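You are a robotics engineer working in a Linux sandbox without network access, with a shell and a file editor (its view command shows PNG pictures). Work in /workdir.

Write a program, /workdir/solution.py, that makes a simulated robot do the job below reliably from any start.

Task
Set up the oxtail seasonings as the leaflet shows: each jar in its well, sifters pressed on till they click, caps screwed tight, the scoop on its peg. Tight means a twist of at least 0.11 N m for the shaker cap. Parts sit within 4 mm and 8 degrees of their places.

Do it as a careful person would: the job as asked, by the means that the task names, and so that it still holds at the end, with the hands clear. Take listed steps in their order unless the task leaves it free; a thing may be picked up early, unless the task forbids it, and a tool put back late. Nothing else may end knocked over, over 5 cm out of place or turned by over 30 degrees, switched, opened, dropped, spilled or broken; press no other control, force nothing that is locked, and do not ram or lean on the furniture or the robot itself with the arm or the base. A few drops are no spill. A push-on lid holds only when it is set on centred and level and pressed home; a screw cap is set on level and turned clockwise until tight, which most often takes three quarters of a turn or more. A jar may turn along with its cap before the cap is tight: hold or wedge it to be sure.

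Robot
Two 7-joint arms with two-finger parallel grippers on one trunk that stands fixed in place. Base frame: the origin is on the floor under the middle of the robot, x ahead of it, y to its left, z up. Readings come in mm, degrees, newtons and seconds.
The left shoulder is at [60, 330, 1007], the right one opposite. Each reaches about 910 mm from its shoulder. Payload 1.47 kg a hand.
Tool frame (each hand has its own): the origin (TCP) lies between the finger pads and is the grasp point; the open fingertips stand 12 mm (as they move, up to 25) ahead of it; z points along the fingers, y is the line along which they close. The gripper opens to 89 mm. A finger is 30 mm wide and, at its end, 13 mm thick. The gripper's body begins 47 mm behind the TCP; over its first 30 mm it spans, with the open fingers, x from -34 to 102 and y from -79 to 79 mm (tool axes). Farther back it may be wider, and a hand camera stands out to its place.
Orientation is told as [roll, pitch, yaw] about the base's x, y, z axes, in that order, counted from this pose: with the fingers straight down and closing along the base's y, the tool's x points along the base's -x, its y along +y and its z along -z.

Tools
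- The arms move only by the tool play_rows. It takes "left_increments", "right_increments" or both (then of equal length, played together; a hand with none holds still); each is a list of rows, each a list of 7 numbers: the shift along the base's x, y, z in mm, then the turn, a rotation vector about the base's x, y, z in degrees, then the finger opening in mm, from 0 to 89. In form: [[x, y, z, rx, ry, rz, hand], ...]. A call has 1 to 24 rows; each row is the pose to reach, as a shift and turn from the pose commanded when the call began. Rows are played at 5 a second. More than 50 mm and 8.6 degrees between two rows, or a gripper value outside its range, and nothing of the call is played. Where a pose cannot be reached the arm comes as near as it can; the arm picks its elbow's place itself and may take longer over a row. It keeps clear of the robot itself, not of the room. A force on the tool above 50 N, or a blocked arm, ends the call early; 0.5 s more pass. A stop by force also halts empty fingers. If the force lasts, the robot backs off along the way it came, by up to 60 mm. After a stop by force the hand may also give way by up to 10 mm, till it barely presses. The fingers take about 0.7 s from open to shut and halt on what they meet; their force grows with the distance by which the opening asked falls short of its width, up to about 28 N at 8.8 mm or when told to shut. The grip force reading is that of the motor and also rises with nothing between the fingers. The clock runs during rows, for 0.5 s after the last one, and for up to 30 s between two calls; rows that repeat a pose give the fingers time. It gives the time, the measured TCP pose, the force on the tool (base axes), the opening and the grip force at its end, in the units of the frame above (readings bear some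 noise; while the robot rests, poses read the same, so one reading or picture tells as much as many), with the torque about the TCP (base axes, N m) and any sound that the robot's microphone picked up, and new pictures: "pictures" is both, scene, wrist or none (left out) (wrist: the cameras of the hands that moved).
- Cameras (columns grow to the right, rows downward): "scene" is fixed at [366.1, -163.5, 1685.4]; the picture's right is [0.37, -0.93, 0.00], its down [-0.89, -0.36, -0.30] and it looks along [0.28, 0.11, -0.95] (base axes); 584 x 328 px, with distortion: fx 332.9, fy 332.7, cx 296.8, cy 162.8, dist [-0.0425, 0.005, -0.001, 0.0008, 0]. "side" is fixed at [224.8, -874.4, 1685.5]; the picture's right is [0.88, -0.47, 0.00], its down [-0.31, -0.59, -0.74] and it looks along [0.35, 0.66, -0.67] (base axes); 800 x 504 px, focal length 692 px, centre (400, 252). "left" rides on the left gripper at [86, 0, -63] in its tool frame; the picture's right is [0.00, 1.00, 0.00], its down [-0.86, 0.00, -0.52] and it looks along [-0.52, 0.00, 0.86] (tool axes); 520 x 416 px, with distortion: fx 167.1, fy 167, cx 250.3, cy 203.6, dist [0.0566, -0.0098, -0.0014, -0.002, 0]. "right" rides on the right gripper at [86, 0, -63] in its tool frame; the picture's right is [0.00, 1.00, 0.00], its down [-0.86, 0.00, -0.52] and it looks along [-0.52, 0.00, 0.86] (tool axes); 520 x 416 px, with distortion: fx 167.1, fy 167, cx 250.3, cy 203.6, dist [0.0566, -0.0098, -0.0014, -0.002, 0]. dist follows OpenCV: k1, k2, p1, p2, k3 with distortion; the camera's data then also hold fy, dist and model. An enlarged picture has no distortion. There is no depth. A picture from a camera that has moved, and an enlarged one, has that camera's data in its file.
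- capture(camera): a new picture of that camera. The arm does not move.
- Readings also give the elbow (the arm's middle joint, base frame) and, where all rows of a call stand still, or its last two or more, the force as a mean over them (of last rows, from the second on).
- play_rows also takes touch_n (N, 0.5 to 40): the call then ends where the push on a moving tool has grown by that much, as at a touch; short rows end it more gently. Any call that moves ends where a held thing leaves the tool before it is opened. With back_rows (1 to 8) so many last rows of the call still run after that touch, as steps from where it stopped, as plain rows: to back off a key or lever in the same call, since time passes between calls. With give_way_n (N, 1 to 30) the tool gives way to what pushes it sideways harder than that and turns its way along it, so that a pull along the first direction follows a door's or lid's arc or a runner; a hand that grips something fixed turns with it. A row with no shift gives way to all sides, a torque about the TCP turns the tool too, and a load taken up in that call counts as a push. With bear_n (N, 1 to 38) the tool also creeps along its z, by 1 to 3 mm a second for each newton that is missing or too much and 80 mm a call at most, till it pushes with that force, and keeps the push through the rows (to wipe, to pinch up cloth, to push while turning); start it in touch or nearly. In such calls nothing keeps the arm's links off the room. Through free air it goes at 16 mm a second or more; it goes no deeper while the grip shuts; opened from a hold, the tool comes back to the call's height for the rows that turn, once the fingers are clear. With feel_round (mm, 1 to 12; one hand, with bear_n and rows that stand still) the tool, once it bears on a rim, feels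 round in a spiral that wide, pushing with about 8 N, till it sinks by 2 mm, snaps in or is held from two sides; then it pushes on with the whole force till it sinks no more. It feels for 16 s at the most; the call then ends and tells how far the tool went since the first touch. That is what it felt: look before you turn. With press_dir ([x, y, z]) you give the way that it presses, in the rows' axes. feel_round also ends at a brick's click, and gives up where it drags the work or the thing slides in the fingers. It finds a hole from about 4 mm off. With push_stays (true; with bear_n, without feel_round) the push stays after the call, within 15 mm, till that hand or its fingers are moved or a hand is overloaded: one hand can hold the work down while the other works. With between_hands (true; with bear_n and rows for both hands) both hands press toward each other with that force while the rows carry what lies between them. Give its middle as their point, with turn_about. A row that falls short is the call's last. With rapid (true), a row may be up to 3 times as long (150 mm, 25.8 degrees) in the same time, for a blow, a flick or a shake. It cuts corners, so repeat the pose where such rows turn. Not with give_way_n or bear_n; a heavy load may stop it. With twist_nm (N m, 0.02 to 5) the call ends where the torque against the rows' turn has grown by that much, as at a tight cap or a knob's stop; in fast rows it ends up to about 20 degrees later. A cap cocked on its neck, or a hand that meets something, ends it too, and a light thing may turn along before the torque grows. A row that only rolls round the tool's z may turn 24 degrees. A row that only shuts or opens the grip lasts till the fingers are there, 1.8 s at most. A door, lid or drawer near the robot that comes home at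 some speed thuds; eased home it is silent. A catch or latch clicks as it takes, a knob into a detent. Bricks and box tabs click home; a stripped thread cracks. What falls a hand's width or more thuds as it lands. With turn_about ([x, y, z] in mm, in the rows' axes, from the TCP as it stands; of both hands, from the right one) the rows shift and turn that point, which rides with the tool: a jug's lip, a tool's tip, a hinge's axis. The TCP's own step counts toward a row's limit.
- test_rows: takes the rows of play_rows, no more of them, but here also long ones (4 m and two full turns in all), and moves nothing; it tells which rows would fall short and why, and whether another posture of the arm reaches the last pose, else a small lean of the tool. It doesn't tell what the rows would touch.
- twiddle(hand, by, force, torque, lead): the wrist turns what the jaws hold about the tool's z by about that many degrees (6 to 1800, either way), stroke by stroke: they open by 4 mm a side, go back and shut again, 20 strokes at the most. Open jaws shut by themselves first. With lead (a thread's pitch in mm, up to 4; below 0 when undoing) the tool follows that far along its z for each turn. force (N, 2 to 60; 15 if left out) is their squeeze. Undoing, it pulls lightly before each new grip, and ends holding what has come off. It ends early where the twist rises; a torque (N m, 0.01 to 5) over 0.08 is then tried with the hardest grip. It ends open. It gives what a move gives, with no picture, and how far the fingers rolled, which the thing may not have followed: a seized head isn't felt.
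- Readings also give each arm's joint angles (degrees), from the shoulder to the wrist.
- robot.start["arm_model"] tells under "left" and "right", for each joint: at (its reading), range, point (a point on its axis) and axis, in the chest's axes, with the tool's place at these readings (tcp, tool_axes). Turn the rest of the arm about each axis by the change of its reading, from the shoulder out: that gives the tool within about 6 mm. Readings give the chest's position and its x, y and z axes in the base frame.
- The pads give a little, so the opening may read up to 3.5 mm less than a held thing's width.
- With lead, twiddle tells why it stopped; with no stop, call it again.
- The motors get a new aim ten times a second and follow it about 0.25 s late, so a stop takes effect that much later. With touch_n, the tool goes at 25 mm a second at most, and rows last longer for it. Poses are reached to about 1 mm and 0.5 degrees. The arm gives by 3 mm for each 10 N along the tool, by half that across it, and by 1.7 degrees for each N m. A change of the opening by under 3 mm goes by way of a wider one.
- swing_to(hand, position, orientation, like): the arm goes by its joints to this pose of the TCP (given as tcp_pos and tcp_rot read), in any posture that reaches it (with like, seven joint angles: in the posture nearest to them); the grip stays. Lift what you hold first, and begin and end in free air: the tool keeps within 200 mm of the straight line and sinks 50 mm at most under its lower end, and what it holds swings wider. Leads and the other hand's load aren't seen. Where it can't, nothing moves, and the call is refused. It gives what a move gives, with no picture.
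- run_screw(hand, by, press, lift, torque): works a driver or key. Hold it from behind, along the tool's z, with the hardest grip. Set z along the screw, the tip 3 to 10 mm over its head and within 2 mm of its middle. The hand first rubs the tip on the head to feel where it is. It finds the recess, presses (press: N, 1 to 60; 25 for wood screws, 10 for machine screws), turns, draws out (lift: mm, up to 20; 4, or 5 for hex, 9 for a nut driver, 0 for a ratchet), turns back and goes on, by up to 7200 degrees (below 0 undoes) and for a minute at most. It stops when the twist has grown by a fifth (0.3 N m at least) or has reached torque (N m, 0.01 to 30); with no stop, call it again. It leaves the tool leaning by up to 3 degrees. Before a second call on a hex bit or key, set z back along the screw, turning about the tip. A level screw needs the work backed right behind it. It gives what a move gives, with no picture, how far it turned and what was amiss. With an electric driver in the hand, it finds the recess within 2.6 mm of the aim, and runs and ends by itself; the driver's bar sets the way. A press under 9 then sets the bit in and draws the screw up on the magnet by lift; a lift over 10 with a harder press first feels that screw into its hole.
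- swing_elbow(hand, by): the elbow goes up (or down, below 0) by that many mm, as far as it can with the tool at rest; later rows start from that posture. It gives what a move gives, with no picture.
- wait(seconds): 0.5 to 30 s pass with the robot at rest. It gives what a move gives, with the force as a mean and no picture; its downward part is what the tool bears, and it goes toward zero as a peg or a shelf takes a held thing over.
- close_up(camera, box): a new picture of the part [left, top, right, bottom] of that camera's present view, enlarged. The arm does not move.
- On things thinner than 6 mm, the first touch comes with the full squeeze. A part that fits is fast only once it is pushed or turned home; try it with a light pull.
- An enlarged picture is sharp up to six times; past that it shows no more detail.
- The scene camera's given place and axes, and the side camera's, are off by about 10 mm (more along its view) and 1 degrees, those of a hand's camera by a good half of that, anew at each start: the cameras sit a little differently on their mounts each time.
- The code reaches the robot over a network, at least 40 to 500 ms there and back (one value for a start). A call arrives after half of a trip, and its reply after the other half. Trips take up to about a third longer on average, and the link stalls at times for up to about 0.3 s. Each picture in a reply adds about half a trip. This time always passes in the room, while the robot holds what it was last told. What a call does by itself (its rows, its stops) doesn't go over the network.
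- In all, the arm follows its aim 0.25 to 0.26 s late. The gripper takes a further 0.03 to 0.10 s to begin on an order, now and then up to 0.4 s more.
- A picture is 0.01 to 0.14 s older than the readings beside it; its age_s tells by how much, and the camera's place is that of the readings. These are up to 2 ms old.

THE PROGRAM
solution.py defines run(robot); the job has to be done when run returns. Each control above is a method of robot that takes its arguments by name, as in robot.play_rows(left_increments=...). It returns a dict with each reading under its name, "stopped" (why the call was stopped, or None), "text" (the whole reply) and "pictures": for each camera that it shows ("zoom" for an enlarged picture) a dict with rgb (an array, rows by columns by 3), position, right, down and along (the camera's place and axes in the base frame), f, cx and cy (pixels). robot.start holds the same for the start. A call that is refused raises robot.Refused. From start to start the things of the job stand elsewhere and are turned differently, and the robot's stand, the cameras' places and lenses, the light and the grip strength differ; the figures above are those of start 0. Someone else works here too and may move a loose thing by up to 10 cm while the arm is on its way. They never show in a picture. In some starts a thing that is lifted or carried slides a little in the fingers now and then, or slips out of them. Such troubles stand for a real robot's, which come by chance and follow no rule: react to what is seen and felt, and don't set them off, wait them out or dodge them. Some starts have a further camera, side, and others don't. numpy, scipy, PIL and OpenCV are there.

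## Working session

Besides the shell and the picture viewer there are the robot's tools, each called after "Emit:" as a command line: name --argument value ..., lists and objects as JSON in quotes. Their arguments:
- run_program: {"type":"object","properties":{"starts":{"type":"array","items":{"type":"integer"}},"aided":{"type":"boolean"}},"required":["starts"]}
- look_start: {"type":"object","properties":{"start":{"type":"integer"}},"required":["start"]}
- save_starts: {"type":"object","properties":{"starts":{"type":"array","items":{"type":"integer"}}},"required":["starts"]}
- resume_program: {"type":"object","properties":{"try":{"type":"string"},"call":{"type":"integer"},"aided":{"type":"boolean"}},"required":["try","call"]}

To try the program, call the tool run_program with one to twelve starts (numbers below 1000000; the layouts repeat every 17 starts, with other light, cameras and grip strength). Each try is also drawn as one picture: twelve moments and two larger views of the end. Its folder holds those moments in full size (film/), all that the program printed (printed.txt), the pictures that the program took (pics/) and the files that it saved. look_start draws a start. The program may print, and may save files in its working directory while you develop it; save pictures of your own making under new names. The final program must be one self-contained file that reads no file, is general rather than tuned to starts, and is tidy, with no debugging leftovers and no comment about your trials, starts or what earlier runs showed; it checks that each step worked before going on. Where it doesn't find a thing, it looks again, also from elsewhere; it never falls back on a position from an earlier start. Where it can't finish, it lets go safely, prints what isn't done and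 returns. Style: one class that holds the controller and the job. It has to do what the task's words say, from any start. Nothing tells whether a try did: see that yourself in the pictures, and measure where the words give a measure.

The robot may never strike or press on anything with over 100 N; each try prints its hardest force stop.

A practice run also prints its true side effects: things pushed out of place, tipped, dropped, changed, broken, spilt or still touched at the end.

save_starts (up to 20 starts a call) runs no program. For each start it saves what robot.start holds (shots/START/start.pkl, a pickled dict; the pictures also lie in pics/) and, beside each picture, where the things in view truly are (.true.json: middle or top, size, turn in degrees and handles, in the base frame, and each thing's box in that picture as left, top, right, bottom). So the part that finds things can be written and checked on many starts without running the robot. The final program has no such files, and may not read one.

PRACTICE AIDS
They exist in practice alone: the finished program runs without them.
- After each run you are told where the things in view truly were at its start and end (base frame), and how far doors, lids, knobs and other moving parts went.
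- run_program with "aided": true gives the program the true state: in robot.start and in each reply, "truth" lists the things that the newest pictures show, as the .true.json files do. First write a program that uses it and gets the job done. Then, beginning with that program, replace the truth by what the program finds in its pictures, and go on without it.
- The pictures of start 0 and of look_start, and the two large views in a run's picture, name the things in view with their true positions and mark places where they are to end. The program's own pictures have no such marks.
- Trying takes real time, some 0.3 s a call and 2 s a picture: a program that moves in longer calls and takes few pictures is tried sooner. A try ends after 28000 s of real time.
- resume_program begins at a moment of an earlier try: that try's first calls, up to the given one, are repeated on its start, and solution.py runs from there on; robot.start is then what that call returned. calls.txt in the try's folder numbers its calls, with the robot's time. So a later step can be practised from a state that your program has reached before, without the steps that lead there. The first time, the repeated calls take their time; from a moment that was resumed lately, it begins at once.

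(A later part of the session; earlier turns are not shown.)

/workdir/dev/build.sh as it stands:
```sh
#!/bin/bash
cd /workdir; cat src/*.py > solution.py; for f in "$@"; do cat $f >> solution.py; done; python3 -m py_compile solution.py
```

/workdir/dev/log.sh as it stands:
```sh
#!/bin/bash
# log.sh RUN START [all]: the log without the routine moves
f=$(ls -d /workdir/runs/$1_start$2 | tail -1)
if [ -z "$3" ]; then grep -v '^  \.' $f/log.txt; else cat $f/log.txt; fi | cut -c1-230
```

```bash
cd /workdir; sed -n 1,330p src/z_job.py
```

```text
# ---------------------------------------------------------------- the job

KINDS = {'rack': 'rack', 'curry': 'jar', 'allspice': 'jar', 'first sifter': 'sifter', 'second sifter': 'sifter',
         'red': 'cap', 'green': 'cap', 'scoop': 'scoop'}
SEARCH_ORDER = ('red', 'green', 'curry', 'first sifter', 'second sifter', 'scoop', 'allspice')
CAP_OF = {'curry': 'red', 'allspice': 'green'}
SIFTER_SEAT, CAP_LOOSE, CAP_TIGHT = 94.8, 87.7, 83.8
# How far above its place a thing first meets what it goes into or onto.
ENTRY = {'jar': 28.5, 'sifter': 6.5, 'cap': 16.5, 'scoop': 17.0}
SCOOP_PLACE = upright((PEG[0], PEG[1] + HOLE_X, PLATE_TOP), -90)
LEAFLET_LEAN = 25.0
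NOMINAL_TABLE = 740.0
TALLEST = JAR_HEIGHT + 20
GAPE = 16.0
ENOUGH_EDGES = 0.5
DOWN = [0, 0, -1]


class Job:
    def __init__(self, robot):
        self.robot = robot
        self.now = robot.start
        self.shoulder = {hand: np.array(robot.start['arm_model'][hand]['point'][0]) + robot.start['chest position']
                         for hand in SIDES}
        self.opening = {hand: OPEN for hand in SIDES}
        self.aim = {hand: self.tool(hand) for hand in SIDES}
        self.lenses = robot.start['pictures']
        self.mount = {hand: inverse(self.tool(hand)) @ camera_pose(self.lenses[hand]) for hand in SIDES}
        self.correction = {camera: np.eye(4) for camera in self.lenses}
        self.table = NOMINAL_TABLE
        self.things = {}
        self.placed = set()
        self.leaflet = None
        self.gaps = np.full((len(MAP_X), len(MAP_Y)), 100.0)
        self.held = None
        self.in_hand = np.eye(4)
        self.sounds = ''

    # ------------------------------------------------------------ moving

    def tool(self, hand):
        pose = frame(self.now[hand + '_tcp_pos'])
        pose[:3, :3] = Rotation.from_euler('xyz', self.now[hand + '_tcp_rot'], degrees=True).as_matrix()
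        return pose @ FINGERS_DOWN

    def play(self, hand, poses, trust=1.0, **options):
        """Plays poses as rows; False if stopped. Trust is how far the measured pose replaces the one aimed at."""
        aim = self.aim[hand]
        rows = [[float(v) for v in (*(pose[:3, 3] - aim[:3, 3]), *turn_between(aim, pose), self.opening[hand])]
                for pose in poses]
        self.now = self.robot.play_rows(**{hand + '_increments': rows}, **options)
        self.sounds += str(self.now.get('heard', ''))
        self.aim[hand] = blend(poses[-1], self.tool(hand), 1.0 if self.now['stopped'] else trust)
        return not self.now['stopped']

    def follow(self, hand, poses, trust=1.0, **options):
        for first in range(0, len(poses), 20):
            part = poses[first:first + 20]
            last = first + 20 >= len(poses)
            if not self.play(hand, part + part[-1:] * (2 * last), trust * last, **options):
                return False
        return True

    def slide(self, hand, goal, stride=15.0, trust=0.8, **options):
        return self.follow(hand, steps(self.aim[hand], goal, stride), trust, **options)

    def set_fingers(self, hand, opening):
        self.opening[hand] = float(opening)
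        self.play(hand, [self.aim[hand]] * 3, 0.0)

    def closed_on(self, hand, width):
        return -4.5 < self.now[hand + '_width'] - width < 3.5

    def held_width(self):
        return width_at(KINDS[self.held], inverse(self.in_hand))

    def obstacles(self, *without):
        found = [(pose, LUMPS[KINDS[name]]) for name, pose in self.things.items() if name not in without]
        if self.leaflet is not None:
            found.append((self.leaflet @ frame(rotvec=(0, LEAFLET_LEAN, 0)), LUMPS['leaflet']))
        return found

    def spin_to(self, hand, goal):
        """The spin that brings the hand to the goal's heading without passing the last joint's stop."""
        start, shoulder = self.aim[hand], self.shoulder[hand]
        rough = (SIDES[hand] * (twist(shoulder, goal) - self.now[hand + '_joint angles'][6] - 180)
                 + wrap(heading(goal[:3, 3] - shoulder) - heading(start[:3, 3] - shoulder)))
        return rough + wrap(tool_angles(goal)[0] - tool_angles(start)[0] - rough)

    def route(self, hand, goal):
        """The lowest way to the goal that keeps clear; an empty hand crosses above all that may have been moved."""
        start, spin = self.aim[hand], self.spin_to(hand, goal)
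        lowest = max(start[2, 3], goal[2, 3])
        if self.held:
            load = carry(self.in_hand, lump_skin(LUMPS[KINDS[self.held]]))
            points = np.concatenate([hand_skin(self.held_width()), load])
        else:
            points, lowest = hand_skin(self.opening[hand]), max(lowest, self.table + TALLEST + 30)
        obstacles = self.obstacles(self.held)
        ends = [(pose[:3, 3], clearance(carry(pose, points), obstacles)) for pose in (start, goal)]
        best = (-np.inf, None)
        for rise, back in sorted(itertools.product((0, 25, 50, 80, 120, 170), (0, 60, 130)), key=sum):
            path = arch(self.shoulder[hand], start, goal, spin, lowest + rise, back, 25.0 if self.held else 35.0)
            spare = np.inf
            for pose in (pose for a, b in zip([start] + path, path) for pose in steps(a, b, 12.0)):
                wanted = min(20.0, *(room - 3 + 0.25 * np.linalg.norm(pose[:3, 3] - end) for end, room in ends))
                spare = min(spare, clearance(carry(pose, points), obstacles) - wanted)
                if spare < best[0]:
                    break
            if spare >= 0:
                return path
            best = max(best, (spare, path), key=lambda item: item[0])
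        return best[1]

    def travel(self, hand, goal):
        """Goes to the goal through free air; False if the hand did not get there."""
        return (self.follow(hand, self.route(hand, goal))
                and np.linalg.norm(self.tool(hand)[:3, 3] - goal[:3, 3]) < 12
                and np.linalg.norm(turn_between(self.tool(hand), goal)) < 5)

    def park(self, *hands):
        for hand in hands:
            goal = tool_pose((320, 500 * SIDES[hand], 1060), 60 * SIDES[hand])
            if np.linalg.norm(self.aim[hand][:3, 3] - goal[:3, 3]) > 30:
                self.travel(hand, goal)

    def back_off(self, hand, distance=60.0):
        self.slide(hand, self.aim[hand] @ shift(z=-distance), trust=1.0)

    # ------------------------------------------------------------ seeing

    def eye(self, camera):
        told = self.tool(camera) @ self.mount[camera] if camera in SIDES else camera_pose(self.lenses[camera])
        return told @ self.correction[camera]

    def look(self, camera, centre=None, radius=0.0):
        """A new view from a camera; enlarged to a ball in the room if one is given."""
        if centre is None:
            picture = self.robot.capture(camera=camera)['pictures'][camera]
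        else:
            part = picture_part(self.lenses[camera], carry(inverse(self.eye(camera)), centre), radius)
            picture = self.robot.close_up(camera=camera, box=part)['pictures']['zoom']
        view = make_view(picture, camera_pose(picture) @ self.correction[camera])
        if camera in SIDES:
            view['tool'] = camera_pose(picture) @ inverse(self.mount[camera])
            view['screens'].append((view['tool'], finger_boxes(self.now[camera + '_width'])))
        return view

    def look_at(self, camera, name, pose, margin):
        """An enlarged view of a thing, in which the other things count as screens."""
        boxes = np.array(bounds(LUMPS[KINDS[name]]))
        low, high = boxes[:, 0].min(0), boxes[:, 1].max(0)
        view = self.look(camera, carry(pose, (low + high) / 2), (high - low).max() / 2 + margin)
        view['screens'] += [(other, [box(*part) for part in bounds(LUMPS[KINDS[key]], -1.0)])
                            for key, other in self.things.items()
                            if key != name and KINDS[key] in ('rack', 'jar')
                            and (key == 'rack' or np.linalg.norm(other[:2, 3] - pose[:2, 3]) > 30)
                            and not (key == 'rack' and pose[2, 3] > self.table + 3)]
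        return view

    def examine(self, camera, name, guess, reach, swing, lift=1e-3):
        """The pose of a thing that stands level near a guess, or None."""
        view = self.look_at(camera, name, guess, reach + 8)
        pose, share = fit_standing(view, KINDS[name], guess, reach, swing, lift)
        return pose if share > ENOUGH_EDGES and has_hue(view, name.split()[-1], pose) else None

    def lookout(self, hand, centre, turn, pitch, distance):
        """A hand pose above everything from which its camera sees the centre."""
        shoulder = self.shoulder[hand]
        pose = tool_pose(centre, heading(centre - shoulder) + SIDES[hand] * turn, pitch) @ shift(-10, 0, -distance)
        pose = within_reach(shoulder, pose)
        while clearance(carry(pose, hand_skin(OPEN)), self.obstacles()) < 35 and pose[0, 3] > 400:
            pose = shift(-15, 0, 5) @ pose
        return pose

    def calibrate_hand(self, hand):
        """Finds how a hand's camera really sits, and where the rack is, from views of the rack."""
        model, views, seen = MODELS['rack'], [], []
        self.opening[hand] = OPEN
        for turn, pitch, distance in ((40, 25, 190), (95, 0, 150), (190, -32, 170), (255, -5, 210), (150, -8, 150)):
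            rack = seen[-1] if seen else self.things['rack']
            self.travel(hand, self.lookout(hand, carry(self.things['rack'], 20 * Z), turn, pitch, distance))
            view = self.look(hand, carry(rack, 20 * Z), 120)
            seeds = search(view, model, [upright(rack[:3, 3], heading(rack[:3, 0]))], grid(3.0, 39, 39, 15), 2.2)
            pose, share = polish(view, model, seeds, (5, 5, 5, 1, 1, 2))
            if share > ENOUGH_EDGES:
                views.append(view)
                seen.append(pose)
        if len(views) < 3:
            return False

        def arrange(values):
            return [(dict(view, pose=view['pose'] @ frame(values[:3], values[3:6])), upright(values[6:9], values[9]))
                    for view in views]

        def mismatch(values):
            corners = np.array(list(itertools.product((-60, 60), (-80, 80), [20])))
            return np.concatenate([(carry(moved['pose'] @ inverse(view['pose']) @ pose, corners)
                                    - carry(rack, corners)).ravel()
                                   for view, pose, (moved, rack) in zip(views, seen, arrange(values))]
                                  + [(values - start) / spread])

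        start = np.r_[np.zeros(6), seen[0][:2, 3], self.table, heading(seen[0][:3, 0])]
        spread = np.array([8, 8, 8, 1, 1, 1, 30, 30, 5, 3.0])
        values, shares = refine(model, arrange, least_squares(mismatch, start, loss='soft_l1').x, spread,
                                (2.0, 1.2, 0.8, 0.8))
        self.correction[hand] = self.correction[hand] @ frame(values[:3], values[3:6])
        self.racks[hand] = upright(values[6:9], values[9])
        return np.median(shares) > ENOUGH_EDGES

    def get_bearings(self):
        """Finds the rack and the leaflet, and corrects each camera's place by the rack."""
        self.park(*SIDES)
        overview = self.look('scene')
        self.leaflet = find_leaflet(overview, self.table)
        for guess, _ in spot(overview, 'rack', self.table, lambda points: points[..., 0] > 850):
            view = self.look('scene', carry(guess, 20 * Z), 140)
            seen, share = fit_standing(view, 'rack', guess, 18, 7.5, 20)
            if share > ENOUGH_EDGES:
                break
        else:
            return False
        self.things['rack'] = upright((*seen[:2, 3], self.table), heading(seen[:3, 0]))
        self.racks = {}
        for hand in SIDES:
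            if not self.calibrate_hand(hand):
                return False
            self.things['rack'] = self.racks[hand]
            self.park(hand)
        rack = self.things['rack'] = blend(*self.racks.values(), 0.5)
        self.table = rack[2, 3]
        self.correction['scene'] = inverse(view['pose']) @ rack @ inverse(seen) @ view['pose']
        overview['pose'] = self.eye('scene')
        self.leaflet = find_leaflet(overview, self.table)
        return True

    def find(self, camera, names):
        """Looks over the table with a camera for the named things; notes those that it finds."""
        overview = self.look(camera)

        def barred(points):
            eye = overview['pose'][:3, 3]
            mask = np.zeros(points.shape[:-1], bool)
            for name, pose in self.things.items():
                mask |= hidden(eye, eye + (points - eye) * 1.6, pose, bounds(LUMPS[KINDS[name]], -2.0))
            if self.leaflet is not None:
                behind = carry(inverse(self.leaflet), points)
                mask |= (behind[..., 0] > 0) & (np.abs(behind[..., 1]) < 240)
            return mask

        for name in names:
            for guess, _ in spot(overview, name.split()[-1], self.table, barred):
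                pose = self.examine(camera, name, guess, 24 if KINDS[name] == 'jar' else 12,
                                    45 if KINDS[name] == 'jar' else 10)
                if pose is not None:
                    self.things[name] = pose
                    break
        return overview

    def survey(self):
        """Finds all loose things anew; True if none is missing."""
        self.park(*SIDES)
        self.things = {name: pose for name, pose in self.things.items() if name == 'rack' or name in self.placed}
        overview = self.find('scene', self.missing())
        self.gaps = clutter_gaps(overview, self.table, self.obstacles())
        for hand, side in SIDES.items():
            for aside in (0, 220):
                if self.missing():
                    centre = carry(self.things['rack'], (0, side * aside, 0))
                    self.travel(hand, self.lookout(hand, centre, 160, -22, 260))
                    self.find(hand, self.missing())
            self.park(hand)
        return not self.missing()

    def missing(self):
        return [name for name in SEARCH_ORDER if name not in self.things]

    def measure_held(self, hand):
        """Sees how the held thing lies in the fingers; False if it cannot be made out."""
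        kind, model = KINDS[self.held], MODELS[KINDS[self.held]]
        view = self.look_at(hand, self.held, self.tool(hand) @ self.in_hand, 16)
        tool = view['tool']

        def placed(values):
            return tool @ frame(values[:3], values[3:]) @ self.in_hand

        def fitted(start, spread):
            values, (share,) = refine(model, lambda v: [(view, placed(v))], start, spread, (1.5, 1.0, 0.6, 0.6))
            return share, placed(values)

        upward = tool[2, :3]
        level = (view, model, [tool @ self.in_hand], (2, 2, 0.3, 0.3, 0.3, 0.3), (2.0, 1.2, 0.8, 0.6, 0.6))
        pose, share = polish(*level)
        offsets = grid(1.5, 13.5, 0, 18) @ tool[:3, :3].T
        seeds = search(view, model, [tool @ shift(z=15) @ frame(rotvec=angle * Y) @ shift(z=-15) @ self.in_hand
                                     for angle in grid(4.0, 28)[:, 0]], offsets, 1.0)
        slid_share, slid = max((fitted(np.r_[change[:3, 3], turn_between(np.eye(4), change)], (3, 0.5, 3, 1, 5, 1))
                                for change in (inverse(tool) @ seed @ inverse(self.in_hand) for seed in seeds)),
                               key=lambda fit: fit[0])
        self.debug = (share, slid_share, inverse(tool @ self.in_hand) @ pose, inverse(tool @ self.in_hand) @ slid)
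        if slid_share > share + 0.1:
            pose, share = slid, slid_share
        if share > ENOUGH_EDGES:
            self.in_hand = inverse(tool) @ pose
        return share > ENOUGH_EDGES

    # ------------------------------------------------------------ choosing a grip

    def strain(self, hand, poses, opening, obstacles):
        """How awkward these tool poses are; infinite if one is out of reach or too near something."""
        shoulder = self.shoulder[hand]
        if not all(reachable(shoulder, pose) for pose in poses):
            return np.inf
        points = np.concatenate([carry(pose, hand_skin(opening)) for pose in poses])
        room = min(clearance(points, obstacles, 20.0), carry(poses[0], BODY_SKIN)[:, 2].min() - self.table)
        if room < 2:
            return np.inf
        clutter = at_cells(self.gaps, points[points[:, 2] < self.table + 50]).min(initial=12)
        spare = STRETCH - max(stretch(shoulder, pose) for pose in poses)
        return (60 / room + max(0, 12 - spare) / 2 + (12 - clutter)
                + max(0, abs(twist(shoulder, poses[0]) - 180) - 110) / 12)

    def stance(self, hand, name, poses, grip, rise, *without):
        """The least awkward of a thing's poses for a hand that has this grip on it, with its strain."""
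        obstacles = self.obstacles(name, *without)
        options = [(self.strain(hand, [tool, shift(z=rise) @ tool, tool @ shift(z=-30), tool @ shift(z=-60)],
                                width_at(KINDS[name], grip) + GAPE, obstacles), pose)
                   for pose in poses for tool in [pose @ grip]]
```

```bash
cd /workdir; sed -n 331,700p src/z_job.py
```

```text
        return min(options, key=lambda option: option[0])

    def plan(self, name, places, *without, makeshift=False):
        """The cost of the best way to take a thing to one of the places, and its hand, grip and two poses."""
        kind, best = KINDS[name], (np.inf, None)
        for pitch, hand in itertools.product(PITCHES, SIDES):
            for cost, grip in grips(kind, pitch, makeshift):
                cost += abs(pitch) / 3
                if cost + 6 < best[0]:
                    taking, source = self.stance(hand, name, alike(kind, self.things[name]), grip, 25)
                    if cost + taking + 3 < best[0]:
                        leaving, place = (self.stance(hand, name, places, grip, ENTRY[kind] + 20, *without)
                                          if places else (3, None))
                        best = min(best, (cost + taking + leaving, (hand, grip, source, place)), key=lambda o: o[0])
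        return best

    def places(self, name, jar=None):
        """The poses in which a thing may be brought to its place."""
        kind, rack = KINDS[name], self.things['rack']
        if kind == 'scoop':
            return [rack @ SCOOP_PLACE @ frame(rotvec=roll * X) for roll in (0, 3, -3, 6, -6)]
        if kind == 'jar':
            return alike(kind, rack @ shift(*WELLS[name], PLATE_TOP))
        return alike(kind, self.things[jar] @ shift(z=SIFTER_SEAT if kind == 'sifter' else CAP_LOOSE))

    def cargo(self, jar):
        """A jar and what sits on it."""
        if jar is None:
            return []
        return [name for name in self.placed if np.linalg.norm(self.things[name][:2, 3] - self.things[jar][:2, 3]) < 15]

    def free_places(self, name):
        """Poses for a thing on bare table that both hands reach with ease, the roomiest spots first."""
        kind, rack = KINDS[name], self.things['rack']
        obstacles = self.obstacles(name) + [(rack @ shift(*well, PLATE_TOP), LUMPS['jar']) for well in WELLS.values()]
        points, options = lump_skin(LUMPS[kind]), []
        for x, y in itertools.product(range(540, 700, 20), range(-300, 301, 20)):
            for yaw in range(0, 180, 30) if kind == 'scoop' else [0]:
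                pose = upright((x, y, self.table), yaw)
                body = carry(pose, points)
                room = min(clearance(body, obstacles, 50.0), 1.5 * at_cells(self.gaps, body).min())
                if room > 15:
                    options.append((room - 0.08 * abs(y - rack[1, 3]) - 0.08 * abs(x - 590), pose))
        options.sort(key=lambda option: -option[0])
        return [pose @ upright((0, 0, 0), yaw) for _, pose in options[:12]
                for yaw in ((0, 180) if kind == 'scoop' else range(0, 360, 30))]

    # ------------------------------------------------------------ taking and leaving

    def take(self, name, hand, grip, source):
        """Picks a thing up. If it fails, the thing's pose is either corrected or forgotten."""
        kind = KINDS[name]
        width = width_at(kind, grip)
        self.park(*(other for other in SIDES if other != hand))
        self.opening[hand] = width + GAPE
        above = within_reach(self.shoulder[hand], shift(z=70 if kind != 'jar' else 45) @ source @ grip @ shift(z=-45))
        seen = self.examine(hand, name, source, 14, 8) if self.travel(hand, above) else None
        if seen is None:
            del self.things[name]
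            return False
        self.things[name] = seen
        if self.stance(hand, name, [seen], grip, 25)[0] == np.inf:
            return False
        grasp = seen @ grip
        if not (self.slide(hand, grasp @ shift(z=-48)) and self.slide(hand, grasp @ shift(z=-20), touch_n=4)
                and self.slide(hand, shift(z=4) @ grasp, touch_n=4) and self.slide(hand, grasp, trust=0.4, touch_n=4)):
            self.back_off(hand)
            del self.things[name]
            return False
        self.set_fingers(hand, 0)
        if not self.closed_on(hand, width):
            self.set_fingers(hand, width + GAPE)
            self.back_off(hand)
            del self.things[name]
            return False
        self.held, self.in_hand = name, inverse(self.tool(hand)) @ self.things.pop(name)
        self.in_hand[1] = inverse(grip)[1]
        self.in_hand[:3, :3] = Rotation.from_matrix(self.in_hand[:3, :3]).as_matrix()
        self.slide(hand, shift(z=25) @ self.aim[hand], 9.0)
        return self.still_holds(hand)

    def still_holds(self, hand):
        if self.held and not self.closed_on(hand, self.held_width()):
            self.held = None
            self.slide(hand, shift(z=40) @ self.aim[hand], trust=1.0)
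            self.opening[hand] = OPEN
        return self.held is not None

    def height_over(self, hand, place):
        return (self.tool(hand) @ self.in_hand)[2, 3] - place[2, 3]

    def lower(self, hand, place, entry, push):
        """Brings the held thing down on a place until it touches; False if it was lost on the way."""
        def over(height):
            return shift(z=height) @ place @ inverse(self.in_hand)

        self.travel(hand, within_reach(self.shoulder[hand], over(entry + 28)))
        if self.still_holds(hand):
            self.slide(hand, over(entry + 18))
        if self.still_holds(hand):
            self.measure_held(hand)
        for height in (entry + 11, entry + 4):
            if self.still_holds(hand):
                self.slide(hand, over(height))
        if self.still_holds(hand):
            self.sounds = ''
            self.slide(hand, over(-7), 4.0, touch_n=push)
        return self.still_holds(hand)

    def feel_in(self, hand, force):
        """Feels round for the way in and pushes home, then takes the push off again."""
        self.play(hand, [self.aim[hand]] * 3, bear_n=force, feel_round=6, press_dir=DOWN)
        if self.now[hand + '_force'][2] > 2:
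            self.play(hand, [shift(z=min(self.now[hand + '_force'][2] / 1.6, 15)) @ self.aim[hand]] * 3)

    def let_go(self, hand):
        """Opens the fingers and backs off; gives the pose in which the thing was left."""
        left = self.tool(hand) @ self.in_hand
        self.set_fingers(hand, self.held_width() + GAPE - 4)
        self.held = None
        self.back_off(hand)
        return left

    def confirm(self, hand, name, place):
        """Notes a thing as placed if a picture shows it within 3 mm and 5 degrees of its place."""
        place = upright(place[:3, 3], heading(place[:3, 0]))
        pose = self.examine(hand, name, place, 6, 6)
        if pose is None:
            return False
        self.things[name] = pose
        return np.linalg.norm(pose[:3, 3] - place[:3, 3]) < 3 and np.linalg.norm(turn_between(pose, place)) < 5

    def set_down(self, hand, place):
        name = self.held
        if self.lower(hand, place, 0, 3):
            self.let_go(hand)
            self.confirm(hand, name, place)

    def put_aside(self, name):
        """Moves a thing to a free spot from which it can be taken better."""
        _, plan = self.plan(name, self.free_places(name), makeshift=True)
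        if plan is None or plan[3] is None:
            return False
        hand, grip, source, place = plan
        if self.take(name, hand, grip, source):
            self.set_down(hand, place)
        return True

    # ------------------------------------------------------------ the steps

    def seat_jar(self, hand, place):
        name = self.held
        if not self.lower(hand, place, ENTRY['jar'], 6):
            return False
        if self.height_over(hand, place) > 4:
            self.feel_in(hand, 8)
        self.let_go(hand)
        return self.confirm(hand, name, place)

    def seat_sifter(self, hand, place):
        name = self.held
        if not self.lower(hand, place, ENTRY['sifter'], 3):
            return False
        if not self.sounds:
            self.feel_in(hand, 20)
        self.let_go(hand)
        return self.confirm(hand, name, place) and bool(self.sounds)

    def seat_cap(self, hand, place):
        name = self.held
        if not self.lower(hand, place, ENTRY['cap'], 3):
            return False
        if self.height_over(hand, place) > 4:
            self.feel_in(hand, 5)
        self.let_go(hand)
        return self.confirm(hand, name, place)

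    def seat_scoop(self, hand, place):
        if not self.lower(hand, place, ENTRY['scoop'], 3):
            return False
        self.let_go(hand)
        return self.confirm(hand, 'scoop', place)

    def put(self, name, jar=None):
        """Takes a thing to its place, trying again from wherever it ends up."""
        seat = dict(jar=self.seat_jar, sifter=self.seat_sifter, cap=self.seat_cap, scoop=self.seat_scoop)[KINDS[name]]
        for _ in range(6):
            if self.missing():
                self.survey()
            if name not in self.things:
                continue
            _, plan = self.plan(name, self.places(name, jar), *self.cargo(jar))
            if plan is None:
                if not self.put_aside(name):
                    return False
                continue
            hand, grip, source, place = plan
            if self.take(name, hand, grip, source) and seat(hand, place):
                self.placed.add(name)
                return True
        return False

    def strokes(self, cap):
        """The hand, the grip and the spins of the best clockwise stroke on a cap."""
        best, obstacles = (-np.inf, None), self.obstacles(*self.cargo(cap))
        for hand, pitch in itertools.product(SIDES, (0, -5, -10, -15, -20, -25)):
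            grip, centre = grips('cap', pitch)[0][1], self.things[cap][:3, 3]
            middle = heading(centre - self.shoulder[hand]) + 180
            spins = [middle]
            while len(spins) < 21 and all(self.strain(hand, [upright(centre, spin) @ grip], 46 + GAPE, obstacles) < 14
                                          for spin in (spins[0] + 6, spins[-1] - 6)):
                spins = [spins[0] + 6] + spins + [spins[-1] - 6]
            merit = len(spins) - abs(pitch) / 8 + 2 * (self.aim[hand][0, 3] > 400)
            if len(spins) > 4 and merit > best[0]:
                best = (merit, (hand, grip, spins))
        return best[1]

    def screw_tight(self, cap):
        """Turns a cap that sits on its neck, stroke by stroke, until it twice refuses to go on."""
        plan = self.strokes(cap)
        if plan is None:
            return False
        hand, grip, spins = plan
        centre = self.things[cap][:3, 3]

        def at(spin, sunk):
            return upright(centre - sunk * Z, spin) @ grip

        self.park(*(other for other in SIDES if other != hand))
        self.opening[hand] = WIDTHS['cap'] + GAPE - 2
        if not (self.travel(hand, at(spins[0], 0) @ shift(z=-50)) and self.slide(hand, at(spins[0], 0) @ shift(z=-25))
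                and self.slide(hand, at(spins[0], 0), touch_n=4)):
            return False
        turned, refusals = 0.0, 0
        while turned < 1100 and refusals < 2:
            self.set_fingers(hand, 0)
            if not self.closed_on(hand, WIDTHS['cap']):
                break
            way = spins[1:] if not refusals else np.arange(spins[0] - 2, spins[0] - 41, -2)
            free = self.follow(hand, [at(spin, 1.5 + (spins[0] - spin) / 120) for spin in way], 0.0, twist_nm=0.25)
            stroke = (spins[0] - tool_angles(self.tool(hand))[0] + 20) % 360 - 20
            turned += stroke
            refusals = 0 if free else refusals + 1
            self.set_fingers(hand, WIDTHS['cap'] + GAPE - 2)
            if refusals < 2:
                self.follow(hand, [at(spin, 0) for spin in spins[::-1] if spin > spins[0] - stroke] or [at(spins[0], 0)])
        self.set_fingers(hand, WIDTHS['cap'] + GAPE - 2)
        self.back_off(hand)
        seen = self.examine(hand, cap, shift(z=CAP_TIGHT - CAP_LOOSE) @ self.things[cap], 6, 0, 3.0)
        if seen is not None:
            self.things[cap] = seen
        return refusals == 2 and turned > 200 and seen is not None

    def clear_the_way(self):
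        """Moves forward those things that no hand could take once the jars stand in the rack; gives the jars' order."""
        def blocked(name, jars):
            loose = dict(self.things)
            self.things.update({jar: self.places(jar)[0] for jar in jars})
            cost = self.plan(name, None, makeshift=True)[0]
            self.things = loose
            return cost

        for name in SEARCH_ORDER:
            if KINDS[name] != 'jar' and name in self.things and blocked(name, WELLS) > blocked(name, ()) + 12:
                self.put_aside(name)
        if self.missing():
            self.survey()
        return min(itertools.permutations(WELLS), key=lambda jars: blocked(jars[0], ()) + blocked(jars[1], jars[:1]))

    def work(self):
        """Does the steps in their order; gives what is left undone, if anything."""
        if not self.get_bearings():
            return 'everything: the rack was not found'
        if not self.survey():
            return 'everything: not found: ' + ', '.join(self.missing())
        for jar in self.clear_the_way():
            if not self.put(jar):
                return f'the {jar} jar in its well, and all later steps'
        for jar in WELLS:
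            sifter = min((name for name in KINDS if KINDS[name] == 'sifter' and name not in self.placed),
                         key=lambda name: self.plan(name, self.places(name, jar), jar)[0] if name in self.things else 0)
            if not self.put(sifter, jar):
                return f'the sifter on the {jar} jar, and all later steps'
        for jar, cap in CAP_OF.items():
            if not (self.put(cap, jar) and self.screw_tight(cap)):
                return f'the {cap} cap tight on the {jar} jar, and all later steps'
        if not self.put('scoop'):
            return 'the scoop on its peg'
        return None

    def run(self):
        undone = self.work()
        self.park(*SIDES)
        print('Not done: ' + undone if undone else 'All steps are done.')


def run(robot):
    Job(robot).run()
```

```bash
cd /workdir; dev/build.sh dev/aid.py; wc -l solution.py
```

```text
1414 solution.py
```

Emit:
run_program --starts '[0]' --aided true

```text
start 0: the program ran to its end; ended at 594 s after 236 calls; force stops 0; side effects: none; picture: runs/017_start0/film.png
truly, at the start (base frame, mm): square curry jar middle [563.0, -100.0, 790.0], turned 85.0 degrees; square allspice jar middle [813.0, 41.0, 790.0], turned 12.0 degrees; measuring scoop middle [736.0, 124.0, 749.0], turned 165.0 degrees; sifter middle [831.0, -115.0, 744.0], turned -103.0 degrees; shaker cap middle [689.0, -263.0, 751.0], turned -156.0 degrees; sifter middle [654.0, -339.0, 744.0], turned 106.0 degrees; shaker cap middle [571.0, -186.0, 751.0], turned 116.0 degrees
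truly, at the end (base frame, mm): square curry jar middle [721.0, 4.0, 798.0], turned 178.0 degrees; square allspice jar middle [721.0, -83.0, 798.0], turned -1.0 degrees; measuring scoop middle [654.0, -41.0, 757.0], turned -89.0 degrees; sifter middle [721.0, -83.0, 847.0], turned -137.0 degrees; shaker cap middle [721.0, 4.0, 843.0], turned 112.0 degrees; sifter middle [721.0, 4.0, 847.0], turned -151.0 degrees; shaker cap middle [721.0, -83.0, 843.0], turned 53.0 degrees; large curried oxtail piece middle [587.0, -524.0, 761.0], turned 131.0 degrees; small curried oxtail piece middle [583.0, -598.0, 761.0], turned -70.0 degrees; pepper sauce pot middle [595.0, 590.0, 756.0], turned -90.0 degrees; large curried oxtail piece middle [587.0, -675.0, 761.0], turned 64.0 degrees
All steps are done.
```

```bash
cd /workdir; dev/log.sh 017 0
```

```text
calibrated left True [-0.4,-4.0,6.1] [0.21,-0.16,-0.06] [([693.4,-39.7,739.2],0.29)]
calibrated right True [-6.7,3.1,-8.0] [0.43,-0.12,0.45] [([694.3,-39.6,740.3],0.03)]
>survey @31
  p13 examine scene red 0.81 moved [1.4,0.0,0.0] off[-0.6,-1.0,0.2] yaw0 tilt0/0 
  p14 examine scene green 0.96 moved [-0.1,2.7,0.0] off[-1.1,-0.3,0.2] yaw0 tilt0/0 
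  p15 examine scene curry 0.80 moved [-1.3,-3.5,0.0] off[-0.3,0.5,0.1] yaw-0 tilt0/0 
  p16 examine scene first sifter 0.94 moved [0.1,-1.9,0.0] off[0.1,-0.9,0.2] yaw0 tilt0/0 
  p17 examine scene second sifter 0.99 moved [0.0,0.8,0.0] off[0.0,-2.2,0.2] yaw0 tilt0/0 
  p18 examine scene scoop 0.99 moved [3.4,0.9,0.0] off[-0.6,-0.1,-0.2] yaw-0 tilt0/0 
  p19 examine scene allspice 0.81 moved [8.7,11.3,0.0] off[-0.3,0.3,0.1] yaw2 tilt0/0 
>put allspice @39
>take allspice left [-166.0,-40.0,0.0] [0.0,0.0,68.0] @39
  p20 examine left allspice 0.71 moved [-1.1,-0.6,0.0] off[-1.4,-0.3,0.1] yaw-2 tilt0/0 
>lower left [721,-84,747] 28.5 6 @48
  p21 held True 0.56 [0.1,-0.1,0.2] free 0.70 [-3.0,0.1,0.0] 1 prior off[-3.0,0.5,-1.0] yaw-1 tilt0/0 now off[-0.7,0.6,-0.9] yaw-1 tilt1/0
  ! 151s #54 l n12 {'touch_n': 6} at[720.1,-83.2,815.9] a[-180,-39,0] e[0.1,0.7,7.5,0.4] F[0.6,0.5,0.3] T[-0.01,-0.03,-0.02] w46.0 the force on the tool changed by as much
>confirm left allspice [721,-84,747] @56
  p22 examine left allspice 0.78 moved [-1.8,1.1,0.0] off[-0.8,0.5,-0.2] yaw-2 tilt0/0 
>put curry @57
>take curry left [85.0,-15.0,0.0] [0.0,0.0,68.0] @57
  p23 examine left curry 0.71 moved [0.5,-0.6,0.0] off[0.3,-0.1,0.1] yaw-0 tilt0/0 
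>lower left [721,4,747] 28.5 6 @65
  p24 held True 0.88 [-0.8,-0.4,0.0] free 0.63 [7.9,-0.6,6.4] 12 prior off[-1.9,0.3,-0.4] yaw-0 tilt0/0 now off[-1.3,0.8,-0.4] yaw-1 tilt1/0
  ! 190s #72 l n12 {'touch_n': 6} at[719.4,3.7,815.8] a[180,-15,0] e[-0.2,-0.2,7.3,0.5] F[3.8,-0.7,-0.1] T[0.03,-0.14,0.0] w46.3 the force on the tool changed by as much
>confirm left curry [721,4,747] @74
  p25 examine left curry 0.76 moved [-2.0,-0.3,0.0] off[-1.2,0.1,-0.2] yaw-0 tilt0/0 
>put second sifter curry @75
>take second sifter right [75.0,-15.0,-0.0] [-0.8,0.0,28.4] @75
  p26 examine right second sifter 1.00 moved [0.6,2.7,0.0] off[0.6,0.5,0.2] yaw0 tilt0/0 
>lower right [719,4,842] 6.5 3 @87
  p27 held True 0.97 [0.2,0.1,0.7] free 0.96 [0.0,0.1,1.1] 1 prior off[-0.2,-0.1,-0.6] yaw-0 tilt0/0 now off[-0.4,-0.2,0.1] yaw0 tilt0/0
  ! 244s #94 r n7 {'touch_n': 3} at[720.6,5.0,870.9] a[-180,-15,0] e[0.7,0.8,7.4,0.1] F[-0.7,0.1,-0.2] T[0.03,-0.03,-0.01] w37.9 the force on the tool changed by as much heard=snap
>confirm right second sifter [719,4,842] @96
  p28 examine right second sifter 0.96 moved [1.3,0.6,0.0] off[0.1,-0.3,-0.3] yaw-0 tilt0/0 
>put first sifter allspice @97
>take first sifter right [-150.0,-25.0,0.0] [0.9,0.0,29.5] @97
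  p29 examine right first sifter 1.00 moved [-0.2,0.5,0.0] off[-0.1,-0.4,0.2] yaw0 tilt0/0 
>lower right [719,-83,842] 6.5 3 @105
  p30 held True 0.98 [0.6,0.0,0.6] free 1.00 [0.5,0.0,0.9] 0 prior off[-0.1,0.5,-0.5] yaw-0 tilt0/0 now off[-0.7,0.5,0.1] yaw-0 tilt0/0
  ! 276s #111 r n7 {'touch_n': 3} at[719.7,-82.9,871.4] a[179,-25,0] e[0.1,-0.5,7.4,0.3] F[-0.2,-0.3,-0.3] T[0.03,-0.02,0.02] w36.5 the force on the tool changed by as much heard=snap
>confirm right first sifter [719,-83,842] @113
  p31 examine right first sifter 0.95 moved [1.0,-0.5,0.0] off[0.2,0.0,-0.3] yaw-0 tilt0/0 
>put red curry @114
>take red right [90.0,-15.0,0.0] [6.0,0.0,30.3] @114
  p32 examine right red 0.66 moved [0.3,1.8,0.0] off[-0.3,0.7,0.2] yaw-0 tilt0/0 
>lower right [719,4,835] 16.5 3 @122
  p33 held True 0.81 [0.1,0.1,1.0] free 0.73 [1.5,-0.5,6.2] 24 prior off[-0.1,0.2,-0.4] yaw-0 tilt0/0 now off[-0.2,0.1,0.6] yaw0 tilt0/0
  ! 312s #128 r n10 {'touch_n': 3} at[712.6,3.7,866.3] a[180,-15,0] e[0.1,-0.4,8.3,0.4] F[0.4,-1.2,-0.4] T[-0.02,-0.02,0.01] w46.3 the force on the tool changed by as much
>confirm right red [719,4,835] @130
  p34 examine right red 0.71 moved [1.1,-0.7,0.0] off[-0.1,0.4,-0.4] yaw-0 tilt0/0 
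>screw_tight red @131
  ! 333s #136 r n22 {'twist_nm': 0.25} at[715.2,6.9,867.1] a[147,-20,0] e[1.6,-0.6,3.5,0.4] F[0.1,-1.3,6.0] T[-0.02,-0.05,0.01] w46.6 
  ! 349s #141 r n22 {'twist_nm': 0.25} at[712.6,8.6,864.1] a[147,-20,0] e[-1.0,1.1,0.5,0.5] F[1.6,0.7,0.8] T[0.09,-0.1,0.01] w46.4 
  ! 363s #145 r n22 {'twist_nm': 0.25} at[714.3,7.9,865.4] a[147,-20,0] e[0.7,0.4,1.8,0.3] F[1.2,1.0,1.5] T[0.16,-0.24,-0.02] w46.2 
  ! 378s #150 r n22 {'twist_nm': 0.25} at[714.1,7.9,865.1] a[147,-20,0] e[0.5,0.4,1.5,0.5] F[1.6,0.3,2.6] T[0.12,-0.13,-0.01] w46.7 
  ! 391s #154 r n22 {'twist_nm': 0.25} at[713.1,0.5,865.2] a[-156,-20,0] e[-0.5,-7.0,1.6,57.2] F[-0.3,1.0,0.8] T[0.05,0.01,0.04] w46.5 the torque grew by the amount asked; the
  ! 399s #158 r n22 {'twist_nm': 0.25} at[720.3,-3.6,866.0] a[-94,-20,0] e[5.6,-1.5,1.8,39.0] F[1.6,0.0,0.2] T[-0.06,0.0,0.01] w46.6 the torque grew by the amount asked; the
  p35 examine right red 0.92 moved [1.2,0.5,1.3] off[0.2,-0.2,0.9] yaw-0 tilt0/0 
<screw_tight True
>put green allspice @162
>take green right [90.0,-5.0,0.0] [2.0,0.0,28.4] @162
  p36 examine right green 0.92 moved [1.0,0.7,0.0] off[-0.2,0.4,0.2] yaw-0 tilt0/0 
>lower right [719,-83,835] 16.5 3 @171
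  p37 held True 0.85 [0.3,0.0,1.0] free 0.87 [0.2,0.0,1.1] 0 prior off[0.4,0.6,-0.4] yaw0 tilt0/0 now off[0.2,0.3,0.5] yaw-0 tilt0/0
  ! 442s #178 r n9 {'touch_n': 3} at[718.1,-84.6,864.8] a[-152,-4,0] e[0.9,-1.1,8.4,0.3] F[0.0,0.2,0.6] T[0.0,-0.01,-0.04] w45.8 the force on the tool changed by as much
>confirm right green [719,-83,835] @180
  p38 examine right green 0.83 moved [0.6,-1.2,0.0] off[-0.2,0.3,-0.4] yaw-0 tilt0/0 
>screw_tight green @181
  ! 461s #186 r n22 {'twist_nm': 0.25} at[719.3,-83.0,862.9] a[141,-5,0] e[1.0,-0.6,1.8,0.1] F[0.0,0.7,3.1] T[-0.05,0.07,0.02] w46.4 
  ! 476s #190 r n22 {'twist_nm': 0.25} at[718.3,-82.2,862.0] a[140,-5,0] e[0.0,0.2,0.9,0.5] F[1.4,0.2,2.9] T[-0.02,0.01,0.02] w46.4 
  ! 490s #195 r n22 {'twist_nm': 0.25} at[719.5,-81.7,862.7] a[141,-5,0] e[1.2,0.7,1.6,0.3] F[0.2,-0.1,2.6] T[0.09,-0.03,0.0] w46.3 
  ! 504s #199 r n22 {'twist_nm': 0.25} at[718.0,-82.9,862.9] a[140,-5,0] e[-0.3,-0.5,1.8,0.4] F[3.3,1.5,1.9] T[0.1,-0.17,0.03] w46.2 
  ! 518s #204 r n22 {'twist_nm': 0.25} at[718.2,-83.7,862.8] a[-162,-5,0] e[-0.1,-1.3,1.7,57.4] F[0.3,-0.2,0.1] T[-0.02,-0.04,-0.01] w46.5 the torque grew by the amount asked; the
  ! 526s #208 r n22 {'twist_nm': 0.25} at[719.4,-85.8,864.1] a[-100,-5,0] e[1.1,-0.8,2.4,39.5] F[-0.4,0.5,0.3] T[0.05,0.0,-0.04] w46.2 the torque grew by the amount asked; the
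  p39 examine right green 0.93 moved [1.0,0.6,1.0] off[-0.2,-0.1,0.6] yaw-0 tilt0/0 
<screw_tight True
>put scoop @212
>take scoop left [165.0,-5.0,0.0] [-10.3,0.0,29.2] @212
  p40 examine left scoop 0.73 moved [1.4,0.0,0.0] off[0.8,0.0,-0.2] yaw-0 tilt0/0 
>lower left [654,-40,747] 17.0 3 @223
  p41 held True 0.92 [-0.5,-0.4,0.0] free 0.94 [-0.5,-0.4,0.1] 1 prior off[-0.5,0.1,-0.7] yaw0 tilt6/6 now off[-1.0,0.5,-0.7] yaw0 tilt6/6
  ! 578s #230 l n9 {'touch_n': 3} at[650.7,-28.5,778.7] a[-89,-5,6] e[-0.2,0.9,9.1,0.4] F[0.4,0.1,-0.2] T[0.09,0.0,0.04] w16.1 the force on the tool changed by as much
>confirm left scoop [654,-40,747] @232
  p42 examine left scoop 0.80 moved [-1.3,-0.2,0.0] off[-1.8,0.9,-0.5] yaw0 tilt0/0 
```

View /workdir/runs/017_start0/film.png

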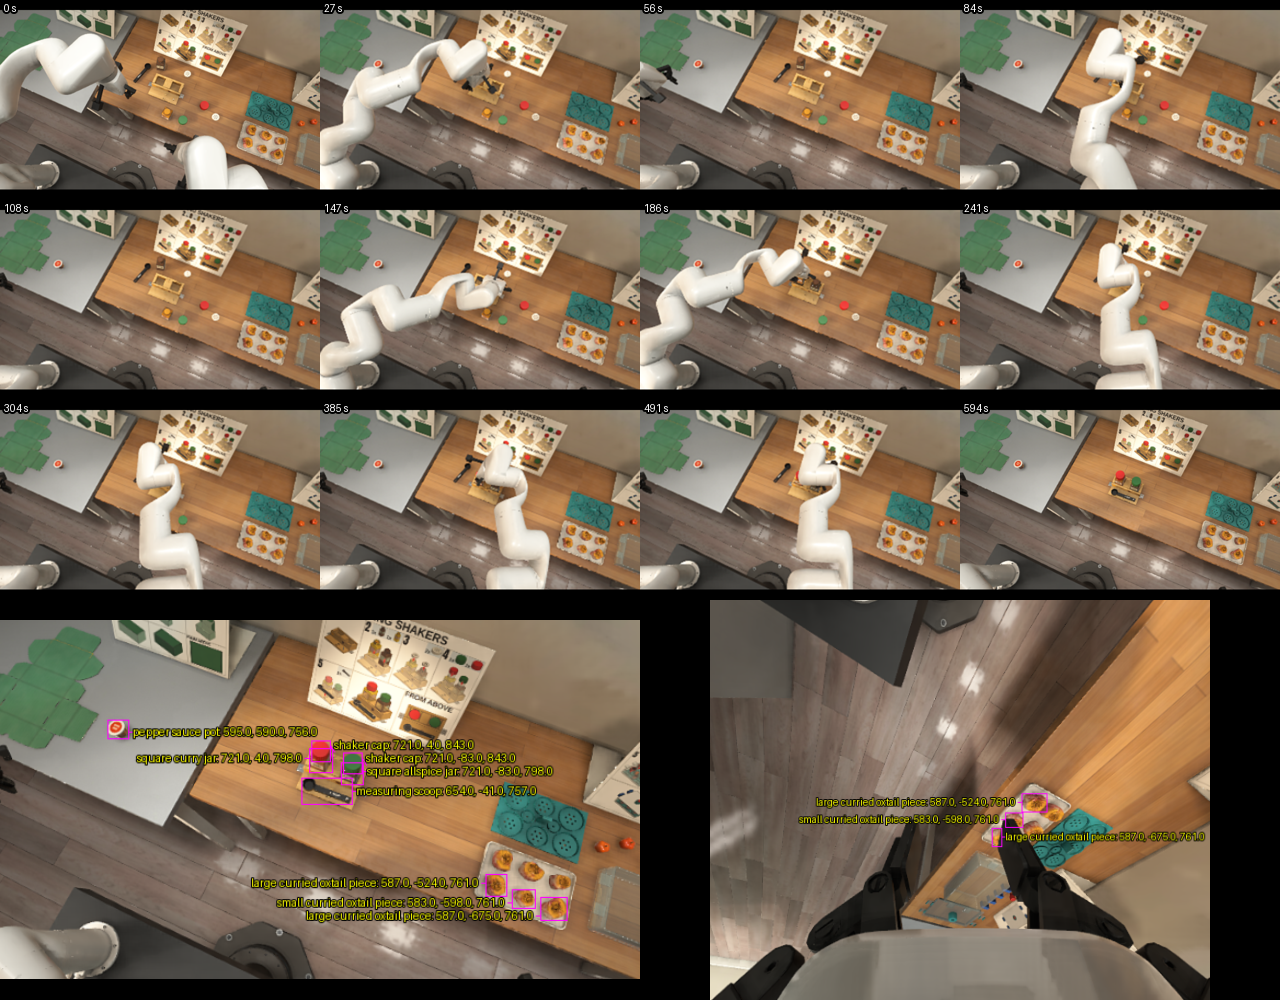

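Emit:
run_program --starts '[1,2,3,4]' --aided true

```text
start 1: the program ran to its end; ended at 370 s after 152 calls; force stops 0; side effects: none; picture: runs/018_start1/film.png
truly, at the start (base frame, mm): square curry jar middle [575.0, 53.0, 790.0], turned 82.0 degrees; square allspice jar middle [606.0, 275.0, 790.0], turned 136.0 degrees; measuring scoop middle [802.0, -16.0, 749.0], turned -65.0 degrees; sifter middle [565.0, 166.0, 744.0], turned -21.0 degrees; shaker cap middle [612.0, -79.0, 751.0], turned -174.0 degrees; sifter middle [553.0, -155.0, 744.0], turned -39.0 degrees; shaker cap middle [699.0, 227.0, 751.0], turned -120.0 degrees; large curried oxtail piece middle [586.0, -424.0, 761.0], turned 131.0 degrees; large curried oxtail piece middle [654.0, -425.0, 761.0], turned -70.0 degrees
truly, at the end (base frame, mm): square curry jar middle [721.0, 103.0, 798.0], turned -180.0 degrees; square allspice jar middle [721.0, 16.0, 798.0], turned -180.0 degrees; measuring scoop middle [802.0, -16.0, 749.0], turned -65.0 degrees; sifter middle [721.0, 16.0, 847.0], turned 103.0 degrees; shaker cap middle [726.0, 92.0, 853.0], turned -32.0 degrees; sifter middle [721.0, 103.0, 847.0], turned 97.0 degrees; shaker cap middle [699.0, 227.0, 751.0], turned -120.0 degrees; small curried oxtail piece middle [583.0, -498.0, 761.0], turned -70.0 degrees; large curried oxtail piece middle [586.0, -424.0, 761.0], turned 131.0 degrees; large curried oxtail piece middle [587.0, -575.0, 761.0], turned 64.0 degrees; butcher tray middle [620.0, -500.0, 747.0], turned -90.0 degrees; large curried oxtail piece middle [654.0, -500.0, 761.0], turned -3.0 degrees
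Not done: the red cap tight on the curry jar, and all later steps

start 2: the program ran to its end; ended at 692 s after 312 calls; force stops 0; side effects: none; picture: runs/018_start2/film.png
truly, at the start (base frame, mm): square curry jar middle [638.0, 242.0, 790.0], turned -121.0 degrees; square allspice jar middle [728.0, 268.0, 790.0], turned -13.0 degrees; measuring scoop middle [570.0, 51.0, 749.0], turned -86.0 degrees; sifter middle [859.0, -173.0, 744.0], turned -180.0 degrees; shaker cap middle [697.0, -313.0, 751.0], turned 64.0 degrees; sifter middle [605.0, -255.0, 744.0], turned -84.0 degrees; shaker cap middle [571.0, -115.0, 751.0], turned 92.0 degrees; pepper sauce pot middle [595.0, 690.0, 756.0], turned -90.0 degrees; large curried oxtail piece middle [586.0, -424.0, 761.0], turned 131.0 degrees
truly, at the end (base frame, mm): square curry jar middle [720.0, 104.0, 798.0], turned -90.0 degrees; square allspice jar middle [720.0, 17.0, 798.0], turned 90.0 degrees; measuring scoop middle [566.0, 51.0, 749.0], turned -82.0 degrees; sifter middle [720.0, 17.0, 847.0], turned -179.0 degrees; shaker cap middle [723.0, 103.0, 863.0], turned 165.0 degrees; sifter middle [720.0, 104.0, 847.0], turned -7.0 degrees; shaker cap middle [571.0, -115.0, 751.0], turned 92.0 degrees; small curried oxtail piece middle [583.0, -498.0, 761.0], turned -70.0 degrees; large curried oxtail piece middle [587.0, -575.0, 761.0], turned 64.0 degrees; large curried oxtail piece middle [586.0, -424.0, 761.0], turned 131.0 degrees; butcher tray middle [620.0, -500.0, 747.0], turned -90.0 degrees; large curried oxtail piece middle [654.0, -500.0, 761.0], turned -3.0 degrees
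Not done: the red cap tight on the curry jar, and all later steps

start 3: the program ran to its end; ended at 558 s after 239 calls; force stops 0; side effects: none; picture: runs/018_start3/film.png
truly, at the start (base frame, mm): square curry jar middle [552.0, 228.0, 790.0], turned 135.0 degrees; square allspice jar middle [687.0, 418.0, 790.0], turned 152.0 degrees; measuring scoop middle [657.0, -22.0, 749.0], turned 128.0 degrees; sifter middle [740.0, -150.0, 744.0], turned 142.0 degrees; shaker cap middle [551.0, -10.0, 751.0], turned 32.0 degrees; sifter middle [610.0, -216.0, 744.0], turned -56.0 degrees; shaker cap middle [798.0, -22.0, 751.0], turned 99.0 degrees; large curried oxtail piece middle [586.0, -324.0, 761.0], turned 131.0 degrees; large curried oxtail piece middle [654.0, -325.0, 761.0], turned -70.0 degrees; small curried oxtail piece middle [583.0, -398.0, 761.0], turned -70.0 degrees; butcher tray middle [620.0, -400.0, 747.0], turned -90.0 degrees; large curried oxtail piece middle [654.0, -400.0, 761.0], turned -3.0 degrees
truly, at the end (base frame, mm): square curry jar middle [721.0, 204.0, 798.0], turned 88.0 degrees; square allspice jar middle [721.0, 117.0, 798.0], turned 89.0 degrees; measuring scoop middle [654.0, 159.0, 757.0], turned -90.0 degrees; sifter middle [721.0, 117.0, 847.0], turned -148.0 degrees; shaker cap middle [721.0, 204.0, 843.0], turned -105.0 degrees; sifter middle [721.0, 204.0, 847.0], turned -104.0 degrees; shaker cap middle [721.0, 117.0, 843.0], turned -68.0 degrees; large curried oxtail piece middle [587.0, -475.0, 761.0], turned 64.0 degrees; small curried oxtail piece middle [583.0, -398.0, 761.0], turned -70.0 degrees; large curried oxtail piece middle [586.0, -324.0, 761.0], turned 131.0 degrees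; butcher tray middle [620.0, -400.0, 747.0], turned -90.0 degrees
All steps are done.

start 4: the program ran to its end; ended at 372 s after 151 calls; force stops 0; side effects: none; picture: runs/018_start4/film.png
truly, at the start (base frame, mm): square curry jar middle [575.0, 50.0, 790.0], turned -106.0 degrees; square allspice jar middle [613.0, 331.0, 790.0], turned -137.0 degrees; measuring scoop middle [716.0, 354.0, 749.0], turned 79.0 degrees; sifter middle [622.0, -30.0, 744.0], turned 30.0 degrees; shaker cap middle [718.0, -124.0, 751.0], turned 89.0 degrees; sifter middle [717.0, -39.0, 744.0], turned 171.0 degrees; shaker cap middle [653.0, -139.0, 751.0], turned 179.0 degrees; large curried oxtail piece middle [586.0, -374.0, 761.0], turned 131.0 degrees; large curried oxtail piece middle [654.0, -375.0, 761.0], turned -70.0 degrees; small curried oxtail piece middle [583.0, -448.0, 761.0], turned -70.0 degrees
truly, at the end (base frame, mm): square curry jar middle [721.0, 154.0, 798.0], turned -90.0 degrees; square allspice jar middle [721.0, 67.0, 798.0], turned 180.0 degrees; measuring scoop middle [716.0, 354.0, 749.0], turned 79.0 degrees; sifter middle [721.0, 154.0, 847.0], turned 90.0 degrees; shaker cap middle [724.0, 157.0, 855.0], turned 12.0 degrees; sifter middle [721.0, 67.0, 847.0], turned -163.0 degrees; shaker cap middle [653.0, -139.0, 751.0], turned 179.0 degrees; large curried oxtail piece middle [587.0, -525.0, 761.0], turned 64.0 degrees; small curried oxtail piece middle [583.0, -448.0, 761.0], turned -70.0 degrees; large curried oxtail piece middle [586.0, -374.0, 761.0], turned 131.0 degrees; butcher tray middle [620.0, -450.0, 747.0], turned -90.0 degrees
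Not done: the red cap tight on the curry jar, and all later steps
```

```bash
cd /workdir; ls runs | tail -5
```

```text
017_start0
018_start1
018_start2
018_start3
018_start4
```

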